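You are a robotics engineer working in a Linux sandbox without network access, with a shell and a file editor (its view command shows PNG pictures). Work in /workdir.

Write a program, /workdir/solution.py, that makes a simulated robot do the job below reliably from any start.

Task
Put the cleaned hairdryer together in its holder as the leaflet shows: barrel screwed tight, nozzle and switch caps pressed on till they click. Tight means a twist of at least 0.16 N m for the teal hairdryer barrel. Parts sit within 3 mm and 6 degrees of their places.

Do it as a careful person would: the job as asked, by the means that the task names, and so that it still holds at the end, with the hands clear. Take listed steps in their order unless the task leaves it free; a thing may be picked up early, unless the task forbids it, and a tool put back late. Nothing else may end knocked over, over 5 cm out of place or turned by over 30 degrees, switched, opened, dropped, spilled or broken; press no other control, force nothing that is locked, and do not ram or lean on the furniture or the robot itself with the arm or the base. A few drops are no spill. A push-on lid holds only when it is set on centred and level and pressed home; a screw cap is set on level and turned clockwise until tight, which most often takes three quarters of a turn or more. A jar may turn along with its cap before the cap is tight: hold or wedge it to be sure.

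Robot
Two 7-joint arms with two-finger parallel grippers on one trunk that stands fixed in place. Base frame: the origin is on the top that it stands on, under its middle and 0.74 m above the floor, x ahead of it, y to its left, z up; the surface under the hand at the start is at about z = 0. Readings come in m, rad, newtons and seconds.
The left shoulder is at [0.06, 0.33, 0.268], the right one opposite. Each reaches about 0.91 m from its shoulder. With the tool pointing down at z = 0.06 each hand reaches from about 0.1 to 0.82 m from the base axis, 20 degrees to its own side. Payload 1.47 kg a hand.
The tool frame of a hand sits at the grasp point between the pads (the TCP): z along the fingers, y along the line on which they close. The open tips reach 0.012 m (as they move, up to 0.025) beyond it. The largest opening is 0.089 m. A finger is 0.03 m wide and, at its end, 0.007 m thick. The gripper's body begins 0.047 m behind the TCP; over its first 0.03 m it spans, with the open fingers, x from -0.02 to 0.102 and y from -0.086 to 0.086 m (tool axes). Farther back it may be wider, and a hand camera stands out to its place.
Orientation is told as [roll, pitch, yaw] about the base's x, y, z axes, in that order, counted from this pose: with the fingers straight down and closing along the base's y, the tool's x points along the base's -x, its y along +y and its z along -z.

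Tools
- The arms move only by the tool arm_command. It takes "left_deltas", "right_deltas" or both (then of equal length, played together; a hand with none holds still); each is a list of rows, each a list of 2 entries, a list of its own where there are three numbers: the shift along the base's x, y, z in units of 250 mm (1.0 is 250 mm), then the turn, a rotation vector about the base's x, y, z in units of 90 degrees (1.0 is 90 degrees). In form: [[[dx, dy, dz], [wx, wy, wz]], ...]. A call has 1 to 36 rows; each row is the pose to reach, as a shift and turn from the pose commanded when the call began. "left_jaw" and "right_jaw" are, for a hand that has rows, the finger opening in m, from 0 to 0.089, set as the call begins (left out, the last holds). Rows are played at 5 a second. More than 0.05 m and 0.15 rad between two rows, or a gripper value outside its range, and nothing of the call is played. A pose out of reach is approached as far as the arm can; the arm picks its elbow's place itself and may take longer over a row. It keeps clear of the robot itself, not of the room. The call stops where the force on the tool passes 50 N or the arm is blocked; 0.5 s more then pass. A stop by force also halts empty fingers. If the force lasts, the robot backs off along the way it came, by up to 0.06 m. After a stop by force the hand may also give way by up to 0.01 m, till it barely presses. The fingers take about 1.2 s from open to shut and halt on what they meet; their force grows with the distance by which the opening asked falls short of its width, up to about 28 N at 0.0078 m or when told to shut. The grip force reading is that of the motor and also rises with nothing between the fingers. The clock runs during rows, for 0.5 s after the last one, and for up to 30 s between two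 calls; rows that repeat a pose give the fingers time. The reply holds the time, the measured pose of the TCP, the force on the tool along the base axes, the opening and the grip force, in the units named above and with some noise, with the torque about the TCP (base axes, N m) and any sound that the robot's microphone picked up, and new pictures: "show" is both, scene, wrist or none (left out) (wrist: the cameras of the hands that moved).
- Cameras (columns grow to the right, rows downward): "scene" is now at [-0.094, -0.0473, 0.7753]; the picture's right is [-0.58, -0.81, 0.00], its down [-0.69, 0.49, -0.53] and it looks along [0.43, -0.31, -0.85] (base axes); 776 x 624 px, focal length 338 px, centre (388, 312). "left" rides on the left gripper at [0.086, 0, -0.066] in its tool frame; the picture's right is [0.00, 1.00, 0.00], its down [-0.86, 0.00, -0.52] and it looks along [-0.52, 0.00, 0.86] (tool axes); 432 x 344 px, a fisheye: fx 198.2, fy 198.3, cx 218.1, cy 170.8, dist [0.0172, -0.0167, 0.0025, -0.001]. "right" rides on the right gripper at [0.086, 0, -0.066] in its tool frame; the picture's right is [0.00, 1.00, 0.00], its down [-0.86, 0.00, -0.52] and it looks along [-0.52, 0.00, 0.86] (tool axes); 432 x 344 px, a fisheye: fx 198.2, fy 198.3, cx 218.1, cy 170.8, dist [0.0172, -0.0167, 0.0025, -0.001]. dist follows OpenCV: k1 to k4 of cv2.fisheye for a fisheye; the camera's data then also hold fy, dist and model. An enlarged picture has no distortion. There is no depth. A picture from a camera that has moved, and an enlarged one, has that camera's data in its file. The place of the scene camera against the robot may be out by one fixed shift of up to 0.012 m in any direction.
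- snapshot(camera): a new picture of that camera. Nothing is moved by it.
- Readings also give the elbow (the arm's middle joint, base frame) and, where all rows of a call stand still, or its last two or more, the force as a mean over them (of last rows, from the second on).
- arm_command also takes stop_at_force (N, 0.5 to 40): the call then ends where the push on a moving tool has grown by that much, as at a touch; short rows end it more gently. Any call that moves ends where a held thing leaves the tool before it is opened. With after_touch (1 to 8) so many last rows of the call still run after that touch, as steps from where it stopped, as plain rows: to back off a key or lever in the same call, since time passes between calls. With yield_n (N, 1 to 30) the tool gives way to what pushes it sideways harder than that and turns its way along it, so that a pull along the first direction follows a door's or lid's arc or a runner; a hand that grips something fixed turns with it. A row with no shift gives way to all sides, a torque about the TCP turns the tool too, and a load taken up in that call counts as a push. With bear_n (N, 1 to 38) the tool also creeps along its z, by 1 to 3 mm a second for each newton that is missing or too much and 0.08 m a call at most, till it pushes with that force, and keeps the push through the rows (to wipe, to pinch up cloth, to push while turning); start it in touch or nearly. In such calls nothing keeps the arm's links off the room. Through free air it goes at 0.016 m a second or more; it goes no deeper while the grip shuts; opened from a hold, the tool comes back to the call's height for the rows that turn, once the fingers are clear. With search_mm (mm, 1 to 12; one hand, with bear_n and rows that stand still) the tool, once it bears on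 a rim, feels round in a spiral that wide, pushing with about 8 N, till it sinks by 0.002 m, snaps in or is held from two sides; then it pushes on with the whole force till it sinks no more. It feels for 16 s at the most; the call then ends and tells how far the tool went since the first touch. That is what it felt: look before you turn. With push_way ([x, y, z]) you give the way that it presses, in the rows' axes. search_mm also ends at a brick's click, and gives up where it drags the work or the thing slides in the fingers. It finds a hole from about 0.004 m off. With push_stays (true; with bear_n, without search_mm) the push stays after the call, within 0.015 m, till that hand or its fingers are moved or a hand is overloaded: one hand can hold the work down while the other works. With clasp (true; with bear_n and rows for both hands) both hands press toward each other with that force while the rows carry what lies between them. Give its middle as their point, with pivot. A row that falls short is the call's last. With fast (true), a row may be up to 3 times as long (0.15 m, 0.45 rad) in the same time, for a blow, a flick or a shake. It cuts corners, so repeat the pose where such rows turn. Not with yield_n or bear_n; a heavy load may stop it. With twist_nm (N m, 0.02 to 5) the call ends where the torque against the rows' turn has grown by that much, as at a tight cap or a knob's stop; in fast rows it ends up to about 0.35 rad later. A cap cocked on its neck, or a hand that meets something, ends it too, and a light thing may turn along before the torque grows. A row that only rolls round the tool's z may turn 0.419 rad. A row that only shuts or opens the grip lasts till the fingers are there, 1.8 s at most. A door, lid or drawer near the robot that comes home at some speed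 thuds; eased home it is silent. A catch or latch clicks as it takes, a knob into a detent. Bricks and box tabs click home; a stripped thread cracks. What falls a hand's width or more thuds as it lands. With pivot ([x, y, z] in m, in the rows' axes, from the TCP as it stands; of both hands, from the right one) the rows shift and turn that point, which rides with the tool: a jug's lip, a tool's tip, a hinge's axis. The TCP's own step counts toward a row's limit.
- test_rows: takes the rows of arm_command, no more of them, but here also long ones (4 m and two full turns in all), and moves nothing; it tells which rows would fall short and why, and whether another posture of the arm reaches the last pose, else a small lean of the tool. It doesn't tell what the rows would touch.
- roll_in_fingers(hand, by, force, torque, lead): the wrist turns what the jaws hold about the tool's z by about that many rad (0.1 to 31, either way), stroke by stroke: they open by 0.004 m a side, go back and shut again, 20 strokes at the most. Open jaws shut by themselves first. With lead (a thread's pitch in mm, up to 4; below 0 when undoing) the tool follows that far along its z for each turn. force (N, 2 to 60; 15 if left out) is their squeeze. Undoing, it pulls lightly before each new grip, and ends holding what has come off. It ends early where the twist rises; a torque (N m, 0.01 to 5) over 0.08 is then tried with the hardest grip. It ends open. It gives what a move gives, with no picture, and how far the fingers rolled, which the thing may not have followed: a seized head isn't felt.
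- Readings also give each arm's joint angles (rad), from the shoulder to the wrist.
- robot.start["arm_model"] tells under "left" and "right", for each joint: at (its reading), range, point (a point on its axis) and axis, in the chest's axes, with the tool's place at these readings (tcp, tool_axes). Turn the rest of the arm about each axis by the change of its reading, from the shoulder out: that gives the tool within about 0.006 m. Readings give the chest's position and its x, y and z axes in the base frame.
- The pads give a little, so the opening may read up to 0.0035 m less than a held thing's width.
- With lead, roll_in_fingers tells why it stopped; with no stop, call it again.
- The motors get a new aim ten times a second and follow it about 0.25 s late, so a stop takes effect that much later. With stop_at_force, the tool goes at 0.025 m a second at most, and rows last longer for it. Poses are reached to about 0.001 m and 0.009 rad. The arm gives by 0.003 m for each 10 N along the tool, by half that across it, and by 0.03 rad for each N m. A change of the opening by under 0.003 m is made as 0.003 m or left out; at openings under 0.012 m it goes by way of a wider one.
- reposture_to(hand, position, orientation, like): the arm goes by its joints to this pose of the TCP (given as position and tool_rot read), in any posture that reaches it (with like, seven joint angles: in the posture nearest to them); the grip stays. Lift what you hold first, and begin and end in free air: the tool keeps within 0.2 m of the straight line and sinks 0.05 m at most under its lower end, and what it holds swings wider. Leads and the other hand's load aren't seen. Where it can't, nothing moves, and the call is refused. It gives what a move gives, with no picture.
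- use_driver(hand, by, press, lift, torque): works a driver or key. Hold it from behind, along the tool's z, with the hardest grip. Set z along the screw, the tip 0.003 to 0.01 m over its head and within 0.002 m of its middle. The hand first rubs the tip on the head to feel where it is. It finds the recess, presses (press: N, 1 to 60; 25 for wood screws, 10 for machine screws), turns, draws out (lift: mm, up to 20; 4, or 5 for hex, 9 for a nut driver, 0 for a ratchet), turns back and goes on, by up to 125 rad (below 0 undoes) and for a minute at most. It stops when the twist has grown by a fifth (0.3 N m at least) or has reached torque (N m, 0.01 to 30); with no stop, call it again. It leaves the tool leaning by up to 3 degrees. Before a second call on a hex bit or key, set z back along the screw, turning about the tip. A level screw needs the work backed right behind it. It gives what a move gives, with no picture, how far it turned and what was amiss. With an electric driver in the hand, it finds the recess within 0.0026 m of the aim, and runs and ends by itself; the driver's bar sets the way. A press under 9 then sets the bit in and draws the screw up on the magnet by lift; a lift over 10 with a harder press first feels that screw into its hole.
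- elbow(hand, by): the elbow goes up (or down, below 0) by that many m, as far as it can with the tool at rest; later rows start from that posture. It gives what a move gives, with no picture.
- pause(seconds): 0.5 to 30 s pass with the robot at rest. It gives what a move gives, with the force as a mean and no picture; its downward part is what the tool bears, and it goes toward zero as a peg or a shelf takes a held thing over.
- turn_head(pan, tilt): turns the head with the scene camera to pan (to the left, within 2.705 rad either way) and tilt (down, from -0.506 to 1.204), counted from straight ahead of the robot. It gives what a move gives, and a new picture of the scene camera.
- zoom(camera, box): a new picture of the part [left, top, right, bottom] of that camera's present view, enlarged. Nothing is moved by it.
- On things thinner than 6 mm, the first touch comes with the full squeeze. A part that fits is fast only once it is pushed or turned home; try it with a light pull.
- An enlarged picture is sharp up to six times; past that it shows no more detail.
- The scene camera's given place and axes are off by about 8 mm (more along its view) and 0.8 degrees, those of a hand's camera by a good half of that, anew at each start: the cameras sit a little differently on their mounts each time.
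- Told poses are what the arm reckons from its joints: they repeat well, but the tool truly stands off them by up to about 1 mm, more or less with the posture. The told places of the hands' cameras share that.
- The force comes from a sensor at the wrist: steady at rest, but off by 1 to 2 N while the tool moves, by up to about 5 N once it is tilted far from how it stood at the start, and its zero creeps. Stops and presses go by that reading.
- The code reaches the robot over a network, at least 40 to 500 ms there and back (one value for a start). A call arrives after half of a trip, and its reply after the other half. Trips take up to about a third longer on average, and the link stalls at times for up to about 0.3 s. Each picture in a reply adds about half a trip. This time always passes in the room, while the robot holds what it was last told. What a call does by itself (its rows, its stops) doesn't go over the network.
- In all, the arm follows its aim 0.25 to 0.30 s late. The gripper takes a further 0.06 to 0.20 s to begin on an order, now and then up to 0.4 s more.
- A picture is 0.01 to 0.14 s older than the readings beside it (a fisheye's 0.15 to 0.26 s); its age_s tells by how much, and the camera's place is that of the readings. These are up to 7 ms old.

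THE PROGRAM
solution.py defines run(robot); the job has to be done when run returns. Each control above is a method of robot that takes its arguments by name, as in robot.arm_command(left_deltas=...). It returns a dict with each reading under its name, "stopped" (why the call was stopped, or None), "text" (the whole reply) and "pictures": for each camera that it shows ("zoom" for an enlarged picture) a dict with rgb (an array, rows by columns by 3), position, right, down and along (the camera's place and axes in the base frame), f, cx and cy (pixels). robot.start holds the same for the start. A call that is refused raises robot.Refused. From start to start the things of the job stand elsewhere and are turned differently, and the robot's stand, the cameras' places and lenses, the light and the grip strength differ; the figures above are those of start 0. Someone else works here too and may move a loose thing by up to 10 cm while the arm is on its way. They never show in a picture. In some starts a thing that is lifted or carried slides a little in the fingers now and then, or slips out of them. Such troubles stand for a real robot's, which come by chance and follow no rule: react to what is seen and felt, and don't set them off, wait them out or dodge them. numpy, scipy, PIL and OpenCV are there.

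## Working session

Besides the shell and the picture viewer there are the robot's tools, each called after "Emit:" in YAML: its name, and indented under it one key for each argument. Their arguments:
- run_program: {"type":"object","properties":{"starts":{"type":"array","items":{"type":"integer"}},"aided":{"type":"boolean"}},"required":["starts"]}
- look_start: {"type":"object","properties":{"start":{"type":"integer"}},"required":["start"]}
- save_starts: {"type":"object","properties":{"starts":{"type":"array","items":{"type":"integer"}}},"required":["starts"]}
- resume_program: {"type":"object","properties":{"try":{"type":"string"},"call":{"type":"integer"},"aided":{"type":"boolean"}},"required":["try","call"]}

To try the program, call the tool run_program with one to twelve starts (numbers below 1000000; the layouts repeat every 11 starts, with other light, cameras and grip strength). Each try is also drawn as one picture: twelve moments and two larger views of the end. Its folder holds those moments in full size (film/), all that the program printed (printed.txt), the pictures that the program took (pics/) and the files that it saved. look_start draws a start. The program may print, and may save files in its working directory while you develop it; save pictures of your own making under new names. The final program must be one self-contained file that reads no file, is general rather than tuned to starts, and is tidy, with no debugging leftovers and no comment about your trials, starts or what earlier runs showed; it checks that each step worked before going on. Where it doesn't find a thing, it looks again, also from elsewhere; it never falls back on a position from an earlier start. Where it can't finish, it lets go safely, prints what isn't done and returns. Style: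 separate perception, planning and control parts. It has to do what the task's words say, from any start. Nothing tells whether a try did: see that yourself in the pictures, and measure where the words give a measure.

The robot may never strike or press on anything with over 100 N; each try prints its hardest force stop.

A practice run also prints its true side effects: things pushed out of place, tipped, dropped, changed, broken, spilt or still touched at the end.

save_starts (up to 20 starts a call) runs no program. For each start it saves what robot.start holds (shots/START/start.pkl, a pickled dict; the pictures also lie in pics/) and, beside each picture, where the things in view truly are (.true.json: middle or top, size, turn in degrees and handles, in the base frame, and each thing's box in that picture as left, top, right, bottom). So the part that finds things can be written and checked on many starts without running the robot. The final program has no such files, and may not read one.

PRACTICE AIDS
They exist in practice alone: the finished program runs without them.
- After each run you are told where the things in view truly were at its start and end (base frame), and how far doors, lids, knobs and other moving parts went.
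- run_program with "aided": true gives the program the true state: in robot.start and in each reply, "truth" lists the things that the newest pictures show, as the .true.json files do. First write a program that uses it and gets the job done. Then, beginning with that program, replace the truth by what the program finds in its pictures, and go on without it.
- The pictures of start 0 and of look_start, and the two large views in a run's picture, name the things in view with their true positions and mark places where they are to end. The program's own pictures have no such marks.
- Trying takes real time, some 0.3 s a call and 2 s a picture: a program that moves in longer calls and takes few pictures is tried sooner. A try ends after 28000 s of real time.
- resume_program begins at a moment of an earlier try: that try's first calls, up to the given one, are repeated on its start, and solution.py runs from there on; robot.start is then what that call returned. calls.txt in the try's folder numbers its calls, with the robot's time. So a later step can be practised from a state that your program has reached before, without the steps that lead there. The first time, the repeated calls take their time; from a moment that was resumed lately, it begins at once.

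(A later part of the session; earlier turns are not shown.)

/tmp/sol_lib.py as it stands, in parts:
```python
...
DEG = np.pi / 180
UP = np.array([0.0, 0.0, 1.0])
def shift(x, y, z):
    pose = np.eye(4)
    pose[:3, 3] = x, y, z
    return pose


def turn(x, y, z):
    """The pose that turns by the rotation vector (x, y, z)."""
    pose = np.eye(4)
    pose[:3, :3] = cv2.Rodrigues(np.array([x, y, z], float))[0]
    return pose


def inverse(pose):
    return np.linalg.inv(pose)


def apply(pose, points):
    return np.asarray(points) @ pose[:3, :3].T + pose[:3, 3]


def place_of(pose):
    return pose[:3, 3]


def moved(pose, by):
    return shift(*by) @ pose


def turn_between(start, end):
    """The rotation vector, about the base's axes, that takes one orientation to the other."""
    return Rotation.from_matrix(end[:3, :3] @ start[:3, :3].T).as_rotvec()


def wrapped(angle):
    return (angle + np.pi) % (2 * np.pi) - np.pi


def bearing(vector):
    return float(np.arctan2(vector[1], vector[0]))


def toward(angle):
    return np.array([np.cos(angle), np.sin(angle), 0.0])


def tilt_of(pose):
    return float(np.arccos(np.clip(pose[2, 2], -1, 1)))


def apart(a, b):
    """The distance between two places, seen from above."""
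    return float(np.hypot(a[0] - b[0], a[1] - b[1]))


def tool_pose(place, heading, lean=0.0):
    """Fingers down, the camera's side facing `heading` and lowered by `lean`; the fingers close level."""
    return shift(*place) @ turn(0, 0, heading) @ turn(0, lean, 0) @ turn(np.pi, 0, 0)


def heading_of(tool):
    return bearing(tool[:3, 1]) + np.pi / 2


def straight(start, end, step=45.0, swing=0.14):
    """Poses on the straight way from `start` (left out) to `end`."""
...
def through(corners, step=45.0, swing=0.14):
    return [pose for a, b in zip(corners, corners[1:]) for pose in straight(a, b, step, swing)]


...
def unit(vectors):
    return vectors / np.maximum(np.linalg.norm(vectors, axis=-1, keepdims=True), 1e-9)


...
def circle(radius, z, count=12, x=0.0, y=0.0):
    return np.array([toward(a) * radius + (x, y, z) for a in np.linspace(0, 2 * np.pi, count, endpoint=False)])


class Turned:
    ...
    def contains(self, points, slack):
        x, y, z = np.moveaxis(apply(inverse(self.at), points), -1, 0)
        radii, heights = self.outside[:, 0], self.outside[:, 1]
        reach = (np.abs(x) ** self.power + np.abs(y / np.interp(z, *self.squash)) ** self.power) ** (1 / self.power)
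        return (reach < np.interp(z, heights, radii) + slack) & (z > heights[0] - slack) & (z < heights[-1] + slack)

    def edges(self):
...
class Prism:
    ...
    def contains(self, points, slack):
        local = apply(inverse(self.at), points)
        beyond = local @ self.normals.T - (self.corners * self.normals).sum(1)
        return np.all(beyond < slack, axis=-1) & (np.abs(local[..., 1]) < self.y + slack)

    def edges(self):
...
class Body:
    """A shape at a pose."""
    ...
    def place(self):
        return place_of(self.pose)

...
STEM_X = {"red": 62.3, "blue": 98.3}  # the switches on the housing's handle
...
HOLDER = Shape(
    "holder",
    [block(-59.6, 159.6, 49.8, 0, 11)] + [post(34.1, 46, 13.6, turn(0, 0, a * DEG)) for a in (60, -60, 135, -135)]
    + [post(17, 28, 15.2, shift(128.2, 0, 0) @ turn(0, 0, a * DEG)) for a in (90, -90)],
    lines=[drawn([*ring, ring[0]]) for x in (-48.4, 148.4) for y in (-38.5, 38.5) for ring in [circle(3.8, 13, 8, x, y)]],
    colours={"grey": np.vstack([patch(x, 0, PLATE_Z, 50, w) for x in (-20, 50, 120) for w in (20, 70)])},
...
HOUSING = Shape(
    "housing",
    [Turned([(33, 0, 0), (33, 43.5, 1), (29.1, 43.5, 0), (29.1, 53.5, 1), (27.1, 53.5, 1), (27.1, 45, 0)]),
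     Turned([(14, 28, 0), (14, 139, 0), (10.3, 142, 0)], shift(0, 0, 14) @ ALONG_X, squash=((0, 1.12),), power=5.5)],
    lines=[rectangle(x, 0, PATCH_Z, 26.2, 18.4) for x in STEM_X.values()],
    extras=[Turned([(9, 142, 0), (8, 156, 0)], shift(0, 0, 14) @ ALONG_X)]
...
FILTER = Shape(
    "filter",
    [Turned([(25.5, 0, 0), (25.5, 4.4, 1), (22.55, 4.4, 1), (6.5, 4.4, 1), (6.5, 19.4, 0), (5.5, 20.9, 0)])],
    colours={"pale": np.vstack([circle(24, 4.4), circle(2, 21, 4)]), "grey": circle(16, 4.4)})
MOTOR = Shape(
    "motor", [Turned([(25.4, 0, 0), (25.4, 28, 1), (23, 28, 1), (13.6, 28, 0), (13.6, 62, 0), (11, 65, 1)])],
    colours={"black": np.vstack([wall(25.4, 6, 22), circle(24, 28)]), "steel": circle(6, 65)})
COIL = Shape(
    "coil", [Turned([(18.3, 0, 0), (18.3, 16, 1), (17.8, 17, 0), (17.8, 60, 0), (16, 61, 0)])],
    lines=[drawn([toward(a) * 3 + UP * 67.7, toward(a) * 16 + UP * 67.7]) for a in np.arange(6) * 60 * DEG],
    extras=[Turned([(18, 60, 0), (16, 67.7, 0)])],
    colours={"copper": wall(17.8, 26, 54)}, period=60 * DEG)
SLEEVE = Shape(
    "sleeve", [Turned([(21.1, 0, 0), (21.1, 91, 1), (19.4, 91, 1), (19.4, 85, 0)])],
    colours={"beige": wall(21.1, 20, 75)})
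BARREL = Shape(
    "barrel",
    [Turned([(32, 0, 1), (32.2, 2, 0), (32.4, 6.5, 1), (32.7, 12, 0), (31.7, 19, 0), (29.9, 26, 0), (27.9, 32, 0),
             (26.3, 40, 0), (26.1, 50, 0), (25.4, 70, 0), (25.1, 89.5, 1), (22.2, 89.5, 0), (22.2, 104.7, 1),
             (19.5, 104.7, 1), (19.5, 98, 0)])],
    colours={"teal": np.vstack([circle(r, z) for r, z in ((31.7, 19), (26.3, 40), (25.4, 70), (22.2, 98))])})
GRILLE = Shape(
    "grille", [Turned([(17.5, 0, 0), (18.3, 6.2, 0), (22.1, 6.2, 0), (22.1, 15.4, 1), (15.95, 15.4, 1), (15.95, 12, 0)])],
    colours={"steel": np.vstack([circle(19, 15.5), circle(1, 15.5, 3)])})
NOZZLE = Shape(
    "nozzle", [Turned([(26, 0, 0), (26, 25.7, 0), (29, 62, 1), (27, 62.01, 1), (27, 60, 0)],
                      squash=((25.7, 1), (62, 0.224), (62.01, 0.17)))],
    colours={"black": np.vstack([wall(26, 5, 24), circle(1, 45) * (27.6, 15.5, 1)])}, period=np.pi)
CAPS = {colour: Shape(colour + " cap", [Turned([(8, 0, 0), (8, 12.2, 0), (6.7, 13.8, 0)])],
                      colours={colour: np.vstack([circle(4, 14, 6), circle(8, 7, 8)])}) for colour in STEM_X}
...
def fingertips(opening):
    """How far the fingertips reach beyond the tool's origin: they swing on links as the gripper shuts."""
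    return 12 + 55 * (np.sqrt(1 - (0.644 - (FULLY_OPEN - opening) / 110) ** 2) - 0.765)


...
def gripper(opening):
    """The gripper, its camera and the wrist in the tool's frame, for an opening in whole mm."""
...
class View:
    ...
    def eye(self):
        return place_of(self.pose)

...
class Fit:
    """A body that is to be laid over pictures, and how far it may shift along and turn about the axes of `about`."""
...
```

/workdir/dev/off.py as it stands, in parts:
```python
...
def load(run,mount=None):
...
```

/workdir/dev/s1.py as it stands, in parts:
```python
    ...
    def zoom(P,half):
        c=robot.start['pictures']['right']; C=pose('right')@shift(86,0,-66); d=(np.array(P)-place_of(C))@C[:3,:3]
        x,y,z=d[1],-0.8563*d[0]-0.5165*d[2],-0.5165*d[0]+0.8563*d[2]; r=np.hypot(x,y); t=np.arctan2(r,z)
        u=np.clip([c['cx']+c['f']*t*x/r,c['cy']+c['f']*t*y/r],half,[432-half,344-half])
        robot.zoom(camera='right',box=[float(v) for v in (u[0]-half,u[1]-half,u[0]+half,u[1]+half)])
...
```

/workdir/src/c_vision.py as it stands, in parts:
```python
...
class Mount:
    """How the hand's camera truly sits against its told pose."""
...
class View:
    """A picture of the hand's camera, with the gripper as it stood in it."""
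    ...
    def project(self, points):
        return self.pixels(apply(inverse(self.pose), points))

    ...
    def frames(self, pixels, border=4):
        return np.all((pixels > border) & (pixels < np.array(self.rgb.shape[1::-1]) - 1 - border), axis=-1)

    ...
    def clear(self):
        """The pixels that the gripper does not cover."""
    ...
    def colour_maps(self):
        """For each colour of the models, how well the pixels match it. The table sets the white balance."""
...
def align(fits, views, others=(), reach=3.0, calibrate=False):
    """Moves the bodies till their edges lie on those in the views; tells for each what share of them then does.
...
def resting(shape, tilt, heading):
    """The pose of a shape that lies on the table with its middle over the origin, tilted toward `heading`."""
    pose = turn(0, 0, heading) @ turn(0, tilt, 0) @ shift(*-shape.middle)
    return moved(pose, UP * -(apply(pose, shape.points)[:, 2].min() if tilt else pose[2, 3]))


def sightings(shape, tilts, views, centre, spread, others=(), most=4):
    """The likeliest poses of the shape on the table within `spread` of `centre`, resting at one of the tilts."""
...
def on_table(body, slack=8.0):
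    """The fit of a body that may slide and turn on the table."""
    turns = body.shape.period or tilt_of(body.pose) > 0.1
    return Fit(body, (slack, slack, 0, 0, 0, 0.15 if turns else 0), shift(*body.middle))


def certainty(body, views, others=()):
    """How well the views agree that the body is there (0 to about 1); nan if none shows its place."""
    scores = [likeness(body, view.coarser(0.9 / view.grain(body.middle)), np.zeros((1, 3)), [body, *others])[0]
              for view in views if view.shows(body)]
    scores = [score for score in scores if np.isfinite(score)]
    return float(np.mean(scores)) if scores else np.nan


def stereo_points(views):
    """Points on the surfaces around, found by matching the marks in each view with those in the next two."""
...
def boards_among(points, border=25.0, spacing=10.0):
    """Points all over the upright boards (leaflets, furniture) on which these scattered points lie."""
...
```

View /workdir/pics/v.png

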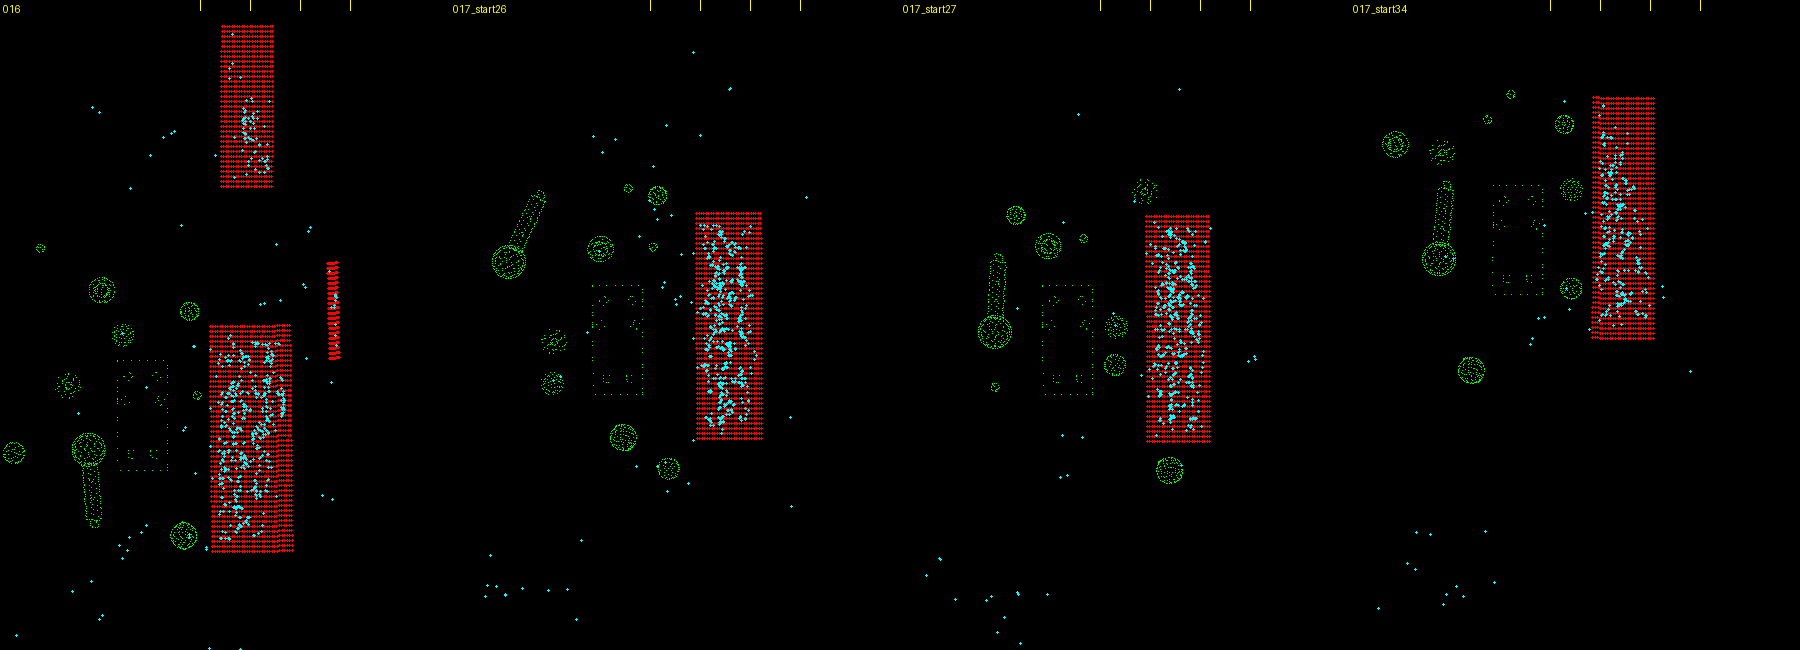

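```bash
cd /workdir && python3 - <<'EOF'
import json,numpy as np,cv2,pickle
ims=[]
for s in (0,5,9):
    c=pickle.load(open(f'shots/{s}/start.pkl','rb'))['pictures']['scene']; im=c['rgb'].copy()
    R=np.array([c['right'],c['down'],c['along']])
    for x,col in ((0.55,(255,0,0)),(0.6,(0,255,0)),(0.65,(0,0,255)),(0.7,(255,255,0))):
        for y in np.arange(-1.0,0.5,0.05):
            d=R@(np.array([x,y,0.405])-c['position']); cv2.circle(im,(int(c['cx']+c['f']*d[0]/d[2]),int(c['cy']+c['f']*d[1]/d[2])),2,col,-1)
    ims.append(im[:330,:600])
cv2.imwrite('pics/v.png',np.hstack(ims)[...,::-1])
EOF
```

```text
(no output)
```

View /workdir/pics/v.png

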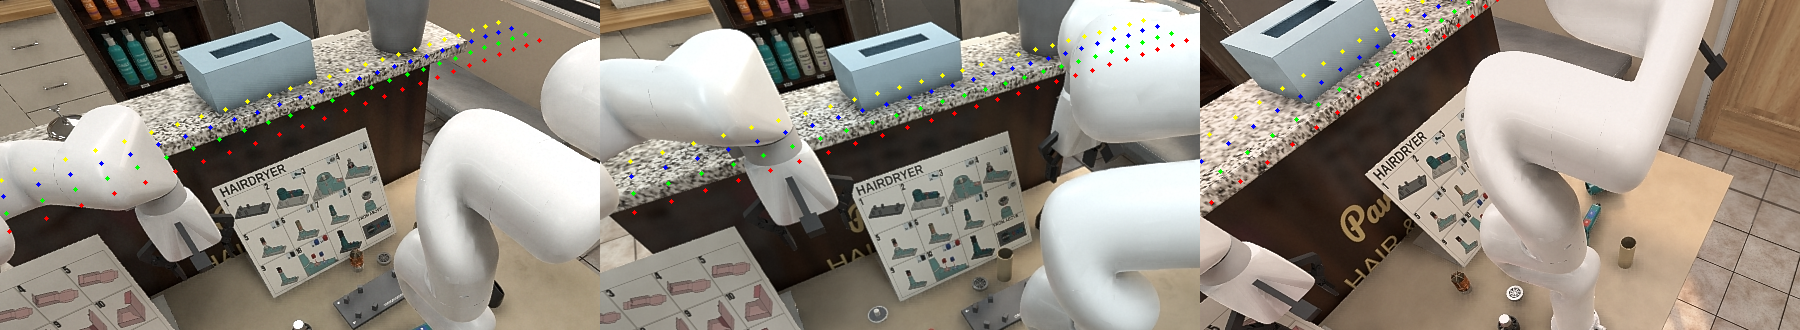

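```bash
cd /workdir && cat > src/d_scene.py <<'EOF'
RESTS = {BARREL: (0, 95.6 * DEG)}  # the tilts at which a part may lie on the table; the others stand


class Scene:
    """What is known of the things around the robot."""

    def __init__(self):
        self.fixed, self.loose, self.boards = {}, {}, np.zeros((0, 3))  # the first two give a shape's body
        self.overview = []

    def bodies(self, but=None):
        return [body for body in (*self.fixed.values(), *self.loose.values()) if body.shape is not but]

    def confirms(self, body, views, slack=8.0):
        """Lays a body on the table over the views; tells how well they show it there, or 0 if they don't."""
        others = self.bodies(but=body.shape)
        share = align([on_table(body, slack)], views, others, reach=max(4.0, body.shape.radius / 8))[0]
        sure = certainty(body, views, others)
        return share + sure if share > 0.6 and sure > 0.3 else 0.0

    def find_holder(self, views, centre, spread):
        """Finds the holder, and by it the camera's mount."""
        for body in sightings(HOLDER, [0], views, centre, spread, most=1):
            align([on_table(body)], views, reach=14)
            share = align([on_table(body)], views, reach=8, calibrate=True)[0]
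            reverse = Body(HOLDER, body.pose @ shift(100, 0, 0) @ turn(0, 0, np.pi))
            body = max(body, reverse, key=lambda way_round: certainty(way_round, views))
            if share > 0.5 and certainty(body, views) > 0.4:
                self.fixed[HOLDER] = body

    def find(self, shape, views, centre, spread):
        """Looks for a loose part within `spread` of `centre`."""
        found = sightings(shape, RESTS.get(shape, (0,)), views, centre, spread, self.bodies(but=shape))
        merits = [self.confirms(body, views) for body in found]
        if any(merits):
            self.loose[shape] = found[np.argmax(merits)]
        return any(merits)

    def calibrate(self, views, reach):
        """Fits the camera's mount together with the places of the things that stand on the table."""
        align([on_table(body, 3) for body in (self.fixed[HOLDER], *self.loose.values())], views, reach=reach, calibrate=True)

    def find_boards(self, views):
        points = stereo_points(views)
        points = points[(points[:, 2] > 25) & ~np.any([body.contains(points, 20) for body in self.bodies()], axis=0)]
        self.boards = boards_among(points)

    def gone(self, view):
        """The loose parts whose places the view shows without them."""
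        return [body for body in self.loose.values() if view.frames(view.project(body.middle), 20)
                and certainty(body, [view], self.bodies(but=body.shape)) < 0.2]

    def bare(self, place, radius):
        """Whether the table is bare around this place."""
        spots, tints = place + np.vstack([circle(radius, 0), circle(radius / 2, 0, 6)]), []
        for view in self.overview:
            pixels = view.project(spots)
            column, row = pixels[view.frames(pixels)].astype(int).T
            tints += list(view.colour_maps["beige"][row, column][view.clear[row, column]])
        return len(tints) > 10 and np.mean(tints) > 0.8


def pose_in_hand(load, view, others):
    """Where the view shows a part in the tool's frame that was last known to be `load`, and how well it fits there."""
    tool = view.hand.pose
    body = Body(load.shape, tool @ load.pose)
    share = align([Fit(body, (5, 0.3, 5, 0.003, 0.12, 0), tool @ shift(0, 0, 12))], [view], others, reach=6)[0]
    return inverse(tool) @ body.pose, share


EOF
cat > src/e_plan.py <<'EOF'
# ======================================================================================================================
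# Planning
# ======================================================================================================================

BASES = {"right": np.array([60.0, -330.0, 0.0]), "left": np.array([60.0, 330.0, 0.0])}
BASE = BASES["right"]
TRAVEL_Z = 270.0  # at this height any load passes over the whole hairdryer
AZIMUTHS = (-100 * DEG, 68 * DEG)  # between these the right arm swings clear of the robot's mast
WRIST = 247.0  # from the tool's origin back to the wrist
MOST_TWIST = 2.7  # of the wrist, from where the camera faces away from the arm's base
LEANS = np.array([0, 15, 25, 35, 45, -15, -25, -35, -45]) * DEG
HEADINGS = np.arange(24) * 15 * DEG


@dataclass(frozen=True)
class Grip:
    """A way to hold a part: `point`, in its frame, lies between the pads, `depth` behind the fingertips."""
    point: tuple
    width: float
    opening: float
    depth: float = 0.0
    flat: bool = False  # it has to close on the flat faces across the part's y
    lying: bool = False


GRIPS = {
    HOUSING: [Grip((55, 0, 6), 32, 48, flat=True), Grip((0, 0, 27), 66, 82)],
    FILTER: [Grip((0, 0, 10.5), 13, 19)],
    MOTOR: [Grip((0, 0, 49), 27.2, 38)],
    COIL: [Grip((0, 0, 36), 36, 50)],
    SLEEVE: [Grip((0, 0, 56.5), 42, 56)],
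    BARREL: [Grip((0, 0, 62.5), 51.5, 66), Grip((0, 0, 65), 51.5, 72, depth=16, lying=True)],
    GRILLE: [Grip((0, 0, 7.6), 43.5, 56)],
    NOZZLE: [Grip((0, 0, 8.5), 52, 66)],
    **{cap: [Grip((0, 0, 6), 16, 27)] for cap in CAPS.values()}}


@dataclass(frozen=True)
class Step:
    """A step of the leaflet. Heights are those of the part's foot over the table."""
    part: Shape
    onto: Shape  # what it is centred on
    seat: float
    entry: float  # the top of what it has to pass on its way down
    touch: float = 0.0  # how far over its seat it stops when it is only set on
    fastening: str = ""
    leans: tuple = (0,)  # in degrees, at which the tool may put it in
    along: float = 0.0  # from the cup along the handle


STEPS = [
    Step(HOUSING, HOLDER, seat=12, entry=36, leans=(0, 15, 25, -15, -25)),
    Step(FILTER, HOUSING, seat=15.5, entry=66),
    Step(MOTOR, HOUSING, seat=20.5, entry=66),
    Step(COIL, MOTOR, seat=72, entry=86),
    Step(SLEEVE, COIL, seat=49.5, entry=140),
    Step(BARREL, HOUSING, seat=56, entry=141, touch=7, fastening="screw"),
    Step(GRILLE, BARREL, seat=154.5, entry=161),
    Step(NOZZLE, BARREL, seat=145.7, entry=170, touch=10, fastening="snap"),
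    *(Step(CAPS[colour], HOUSING, seat=43, entry=51, touch=1.5, fastening="snap", leans=(25, 35), along=x)
      for colour, x in STEM_X.items())]


def station(azimuth, twist=0.0, radius=300.0, height=TRAVEL_Z, lean=0.0, base=BASE):
    """A pose on the ring round an arm's base along which its tool travels."""
    return tool_pose(base + toward(azimuth) * radius + UP * height, azimuth + twist, lean)


def ring_place(tool, base=BASE):
    """The azimuth, twist and radius of the station from which a pose is reached."""
    wrist = apply(tool, (0, 0, -WRIST))
    azimuth = np.clip(bearing(wrist - base), *AZIMUTHS)
    return np.array([azimuth, wrapped(heading_of(tool) - azimuth), np.clip(apart(wrist, base), 260, 330)])


def swing(first, last, **where):
    """The stations from one place on the ring to another."""
    count = int(max(abs(last[0] - first[0]) / 0.35, abs(last[1] - first[1]))) + 2
    return [station(*place, **where) for place in np.linspace(first, last, count)]


def way_down(tool, near):
    """The corners of the way from the ring by `near` to `tool`. Far out it stays low, under furniture's edges."""
    outward = toward(bearing(place_of(near) - BASE))
    radius = apart(place_of(near), BASE)
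    height = max(TRAVEL_Z - max(radius - 420, 0), near[2, 3] + 10)
    above = moved(near, outward * max(240 - radius, 0) + UP * (height - near[2, 3]))
    return [station(*ring_place(above)), above, near, tool]


def backed(tool, by=70.0):
    return tool @ shift(0, 0, -by)


def strain(tool):
    """How awkward a pose is for the arm; infinite where it can't be taken."""
    wrist = apply(tool, (0, 0, -WRIST))
    radius, twist = apart(wrist, BASE), ring_place(tool)[1]
    if radius < 170 or abs(twist) > MOST_TWIST:
        return np.inf
    stretched = max(tool[:3, 2] @ unit((wrist - BASE) * (1, 1, 0)) - 0.3, 0)
    return (max(240 - radius, 0) / 25) ** 2 + max(radius - 450, 0) / 100 + (twist / 2.5) ** 2 + 10 * stretched


def lean_of(tool):
    return float(np.arctan2(-tool[2, 0], -tool[2, 2]))


def grasps(body):
    """The grips that suit a body as it rests, each with a pose of the tool."""
    lying = tilt_of(body.pose) > 0.5
    for grip in GRIPS[body.shape]:
        if grip.lying == lying:
            tip = fingertips(grip.width)
            for heading in bearing(body.pose[:3, 2 if lying else 0]) + (HEADINGS[::12] if lying or grip.flat else HEADINGS):
                for lean in LEANS:
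                    tool = tool_pose(apply(body.pose, grip.point), heading, lean)
                    tool = tool @ shift(-np.clip(14 * np.sin(lean), -6, 6), 0, grip.depth - tip)
                    lowest = apply(tool, [(-15, 0, tip), (15, 0, tip)])[:, 2].min()
                    yield grip, moved(tool, UP * max(2.2 - lowest, 0))


def seat_of(step, scene):
    """The pose in which the leaflet shows the part, as the things under it truly stand."""
    frame = scene.fixed[HOLDER if step.part is HOUSING else HOUSING].pose
    x, y, _ = apply(scene.fixed[step.onto].pose, (step.along, 0, 0))
    return shift(x, y, step.seat) @ turn(0, 0, bearing(frame[:3, 0]))


def thinned(points, size=4.0):
    return points[np.unique(np.round(points / size), axis=0, return_index=True)[1]]


class Obstacles:
    """The points that the gripper and its load keep clear of, each group with its margin."""

    COLUMNS = np.vstack([circle(radius, z, 40, x, y) for x, y, radius in ((0, 0, 55), (*BASE[:2], 65))
                         for z in range(0, 330, 10)])  # the robot's mast and the arm's base

    def __init__(self, scene, but):
        fixed = [body.points for body in scene.fixed.values()]
        loose = [body.points for body in scene.loose.values() if body.shape is not but]
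        self.groups = [(thinned(np.vstack(points)), margin)
                       for points, margin in ((fixed, 1), (loose, 3), ([scene.boards, self.COLUMNS], 6)) if points]

    def miss(self, body, spare=0.0):
        return not any(body.contains(points, margin + spare).any() for points, margin in self.groups)

    def crowding(self, body):
        """0 for a body that has room to spare, rising to 3 for one that has none; infinite where it hits a thing."""
        return next((cost for spare, cost in ((24, 0), (12, 0.7), (5, 1.5), (0, 3)) if self.miss(body, spare)), np.inf)

    def allow(self, corners, load):
        """Whether a body that is given in the tool's frame can go along the corners."""
        return all(self.miss(Body(load.shape, tool @ load.pose)) for tool in through(corners[::-1], step=12))


@dataclass
class Move:
    """How a part is fetched, how it then sits in the tool's frame, and how it is brought to its goal."""
    grip: Grip
    fetch: list
    load: Body
    bring: list = None
    seats: bool = False  # the goal is its seat, not a place on the table from which it can be taken better

    @property
    def goal(self):
        return self.bring[-1] @ self.load.pose


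class Planner:
    """Finds the next move of a step. `reaches` tells whether the arm can follow a way down from the ring."""

    def __init__(self, scene, step, reaches):
        self.scene, self.step, self.reaches = scene, step, reaches
        self.obstacles = Obstacles(scene, but=step.part)

    def next_move(self, failed):
        """Puts the part in if it can be; else stands it up, or at least moves it, where there is more room."""
        body = self.scene.loose[self.step.part]
        moves = []
        for grip, tool in grasps(body):
            cost = self.cost(tool, grip) + abs(lean_of(tool) - self.step.leans[0] * DEG) * 6
            cost += 2 * GRIPS[body.shape].index(grip) + 3 * sum(np.allclose(tool[:3, :3], t[:3, :3], atol=0.3) for t in failed)
            load = Body(body.shape, inverse(tool) @ body.pose)
            if np.isfinite(cost) and not Body(gripper(round(grip.width + 2)), np.eye(4)).contains(load.points).any():
                moves.append((cost, Move(grip, way_down(tool, backed(tool)), load)))
        moves = [move for _, move in sorted(moves, key=lambda pair: pair[0])]
        for bring in (self.to_seat, self.to_stand, self.to_lie):
            for move in moves:
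                if self.fetches(move, bring):
                    return move
        return None

    def fetches(self, move, bring):
        hand = Body(gripper(move.grip.opening), np.eye(4))
        ways = bring(move)
        if not (ways and self.obstacles.allow(move.fetch, hand) and self.obstacles.allow(move.fetch, move.load)):
            return False
        return self.reaches(move.fetch) and self.completes(move, ways)

    def completes(self, move, ways):
        hand = Body(gripper(move.grip.opening), np.eye(4))
        for way in ways[:8]:
            if self.obstacles.allow(way, hand) and self.obstacles.allow(way[:-1], move.load) and self.reaches(way):
                move.bring = way
                return True
        return False

    def cost(self, tool, grip):
        hand = Body(gripper(grip.opening), tool)
        if not np.isfinite(strain(tool)) or hand.points[hand.shape.points[:, 2] < -20, 2].min() < 8:
            return np.inf
        return strain(tool) + self.obstacles.crowding(hand)

    def ranked(self, move, goals, rise, extra=lambda goal: 0.0):
        """The ways down to those of the goals at which the gripper has room, the best first."""
        tools = [goal @ inverse(move.load.pose) for goal in goals]
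        costs = [self.cost(tool, move.grip) + extra(goal) for tool, goal in zip(tools, goals)]
        return [way_down(tools[i], moved(tools[i], UP * rise)) for i in np.argsort(costs) if np.isfinite(costs[i])]

    def to_seat(self, move):
        step, move.seats = self.step, True
        if move.grip.lying or round(lean_of(move.fetch[-1]) / DEG) not in step.leans:
            return []
        turns = np.arange(0, 2 * np.pi - 0.01, step.part.period) if step.part.period > 3 else HEADINGS
        goals = [seat_of(step, self.scene) @ turn(0, 0, angle) for angle in turns]
        wound = lambda goal: 4 * abs(ring_place(goal @ inverse(move.load.pose))[1] - 2.5) * (step.fastening == "screw")
        return self.ranked(move, goals, step.entry - step.seat + 25, wound)

    def to_stand(self, move):
        move.seats = False
        if abs(lean_of(inverse(move.load.pose))) > 62 * DEG:
            return []
        return self.to_table(move, [resting(self.step.part, 0, heading) for heading in HEADINGS[::2]])

    def to_lie(self, move):
        move.seats = False
        if not move.grip.lying:
            return []
        tilt = tilt_of(move.fetch[-1] @ move.load.pose)
        return self.to_table(move, [resting(self.step.part, tilt, heading) for heading in HEADINGS[::2]])

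    def to_table(self, move, rests):
        def awkward(goal):
            across = abs(goal[:3, 2] @ unit((place_of(goal) - BASE) * (1, 1, 0)))
            return 5 * across + 2 * self.obstacles.crowding(Body(move.load.shape, goal))

        goals = [moved(rest, spot) for spot in self.free_spots for rest in rests]
        return self.ranked(move, goals, 40, awkward)

    @cached_property
    def free_spots(self):
        """The bare places within easy reach that have the most room around them."""
        spots = [BASE + toward(azimuth * DEG) * radius for azimuth in range(-75, 56, 8) for radius in (250, 290, 330, 370)]
        points = np.vstack([points for points, _ in self.obstacles.groups])
        here = self.scene.loose[self.step.part].middle if self.step.part in self.scene.loose else BASE
        room = [min(np.hypot(*(points - spot)[:, :2].T).min(), 130) - apart(spot, here) / 15 for spot in spots]
        return [spots[i] for i in np.argsort(room)[::-1] if self.scene.bare(spots[i], 45)][:4]


EOF
cat > src/f_arm.py <<'EOF'
# ======================================================================================================================
# Control
# ======================================================================================================================

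MOST_ROWS = 36


class Setback(Exception):
    """Something did not go as planned; the step can be tried again."""


class Arm:
    """An arm with its gripper and camera."""

    def __init__(self, robot, side):
        self.robot, self.side, self.base, self.reply = robot, side, BASES[side], robot.start
        self.mount, self.heard = Mount(), ""
        self.lens = View(robot.start["pictures"][side], self.mount, None)
        self.camera = inverse(self.tool) @ self.lens.told

    def reading(self, name):
        return np.array(self.reply[f"{self.side}_{name}"])

    @property
    def tool(self):
        pose = shift(*self.reading("position") * 1000)
        pose[:3, :3] = Rotation.from_euler("xyz", self.reading("tool_rot")).as_matrix()
        return pose @ turn(0, np.pi, 0)

    @property
    def opening(self):
        return float(self.reading("grip_width")) * 1000

    @property
    def wrist_turn(self):
        """The last joint's angle: it grows as the tool turns clockwise, seen from above."""
        return float(self.reading("joint angles")[6])

    def rows(self, start, poses):
        return {f"{self.side}_deltas": [[list((place_of(pose) - place_of(start)) / 250),
                                         list(turn_between(start, pose) / (np.pi / 2))] for pose in poses]}

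    def follow(self, poses, **options):
        """Plays the poses; tells why the robot stopped on the way, if it did."""
        start = self.tool
        for first in range(0, len(poses), MOST_ROWS):
            part = poses[first:first + MOST_ROWS]
            self.reply, start = self.robot.arm_command(**self.rows(start, part), **options), part[-1]
            self.heard += "".join(line for line in self.reply["text"].splitlines() if "heard" in line)
            if self.reply["stopped"]:
                return self.reply["stopped"]
        return None

    def off(self, pose):
        """How far the tool is from a pose, with turns counted at the length of a finger."""
        return max(np.linalg.norm(place_of(pose) - place_of(self.tool)), 60 * np.linalg.norm(turn_between(self.tool, pose)))

    def go(self, corners, step=40.0):
        """Goes through the corners in free air."""
        poses = through([self.tool, *corners], step)
        stopped = self.follow(poses + poses[-1:] * 2)
        if stopped or self.off(corners[-1]) > 6:
            raise Setback(f"the arm did not get where it was sent ({stopped or 'out of reach'})")

    def settle(self, pose):
        """Goes to a pose nearby as exactly as the arm can."""
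        self.go([pose], 15)
        for _ in range(2):
            if self.off(pose) > 0.45:
                self.go([pose])

    def feel(self, pose, force, step):
        """Goes slowly to a pose; tells whether the tool met something on the way."""
        poses = straight(self.tool, pose, step)
        return self.follow(poses + poses[-1:], stop_at_force=force) is not None

    def jaws(self, opening):
        self.follow([self.tool], **{f"{self.side}_jaw": opening / 1000})

    def route(self, goal):
        """The stations from here along the ring to the one from which `goal` is reached."""
        here = ring_place(self.tool, self.base)
        here[1] = wrapped(here[1] + self.wrist_turn) - self.wrist_turn
        return swing(here, ring_place(goal))

    def reaches(self, way):
        """Whether the arm could travel to a way down from the ring and follow it."""
        answer = self.robot.test_rows(**self.rows(self.tool, self.route(way[1]) + way[1:]))
        return "every row is in reach" in answer["text"]

    def view(self, picture):
        return View(picture, self.mount, Body(gripper(round(self.opening)), self.tool))

    def wide_view(self):
        return self.view(self.robot.snapshot(camera=self.side)["pictures"][self.side])

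    def view_of(self, place, radius):
        """An enlarged view of what lies within `radius` of a place."""
        seen = apply(inverse(self.tool @ self.camera @ self.mount.error), place)
        size = np.array(self.lens.rgb.shape[1::-1])
        half = np.clip(self.lens.focus[0] * np.arctan2(radius, np.linalg.norm(seen)), 36, 135)
        middle = np.clip(self.lens.pixels(seen), half, size - half)
        box = [float(edge) for edge in (*(middle - half), *(middle + half))]
        return self.view(self.robot.zoom(camera=self.side, box=box)["pictures"]["zoom"])


EOF
grep -h -o "heard[^\\\\]*" -r runs/015_start1/printed.txt | head; python3 - <<'EOF'
import pickle
L=pickle.load(open('/workdir/runs/016_start20/rec.pkl','rb'))
print(L[3][2]['text']); print(L[3][2].keys())
EOF
grep -h "test_rows\|reach" runs/00[2-7]*/printed.txt | head -8 | cut -c1-400
```

```text
heard: snap']
heard: snap']
heard: snap']
time: 10.8
left_position: [0.1561, 0.5933, 0.3199]
left_tool_rot: [-0.003, 0.0, 1.935]
left_contact_force: [0.0, 0.0, 0.0]
left_mean force: [0.0, -0.11, 0.08]
left_ft_torque: [0.01, 0.0, 0.0]
left_grip_width: 0.0887
left_grasp_force: 0.0
left_joint angles: [-0.318, -0.885, -0.572, 2.342, -0.431, 1.592, -1.922]
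left_elbow: [-0.1383, 0.295, 0.4881]
right_position: [0.008, -0.6254, 0.2704]
right_tool_rot: [0.0, 0.007, 1.396]
right_contact_force: [0.0, 0.1, 0.1]
right_mean force: [-0.01, 0.05, 0.04]
right_ft_torque: [-0.02, 0.01, -0.01]
right_grip_width: 0.0887
right_grasp_force: 0.1
right_joint angles: [-1.236, -0.686, -0.396, 2.464, -0.257, 1.323, 0.258]
right_elbow: [-0.0078, -0.1969, 0.5251]
right joints allow a turn about the tool's z of: [3.84, -4.538]
chest position: [-0.0001, -0.0001, 0.2679]
chest axes: [[1.0, 0.0, 0.0], [0.0, 1.0, 0.0], [0.0, 0.0, 1.0]]
head pan, tilt: [-0.888, 1.127]
dict_keys(['stopped', 'text', 'time', 'left_position', 'left_tool_rot', 'left_contact_force', 'left_mean force', 'left_ft_torque', 'left_grip_width', 'left_grasp_force', 'left_joint angles', 'left_elbow', 'right_position', 'right_tool_rot', 'right_contact_force', 'right_mean force', 'right_ft_torque', 'right_grip_width', 'right_grasp_force', 'right_joint angles', 'right_elbow', "right joints allow a turn about the tool's z of", 'chest position', 'chest axes', 'head pan, tilt', 'truth', 'pictures'])
{'stopped': None, 'text': 'every row is in reach', 'every row is in reach': '', 'pictures': {}}
```

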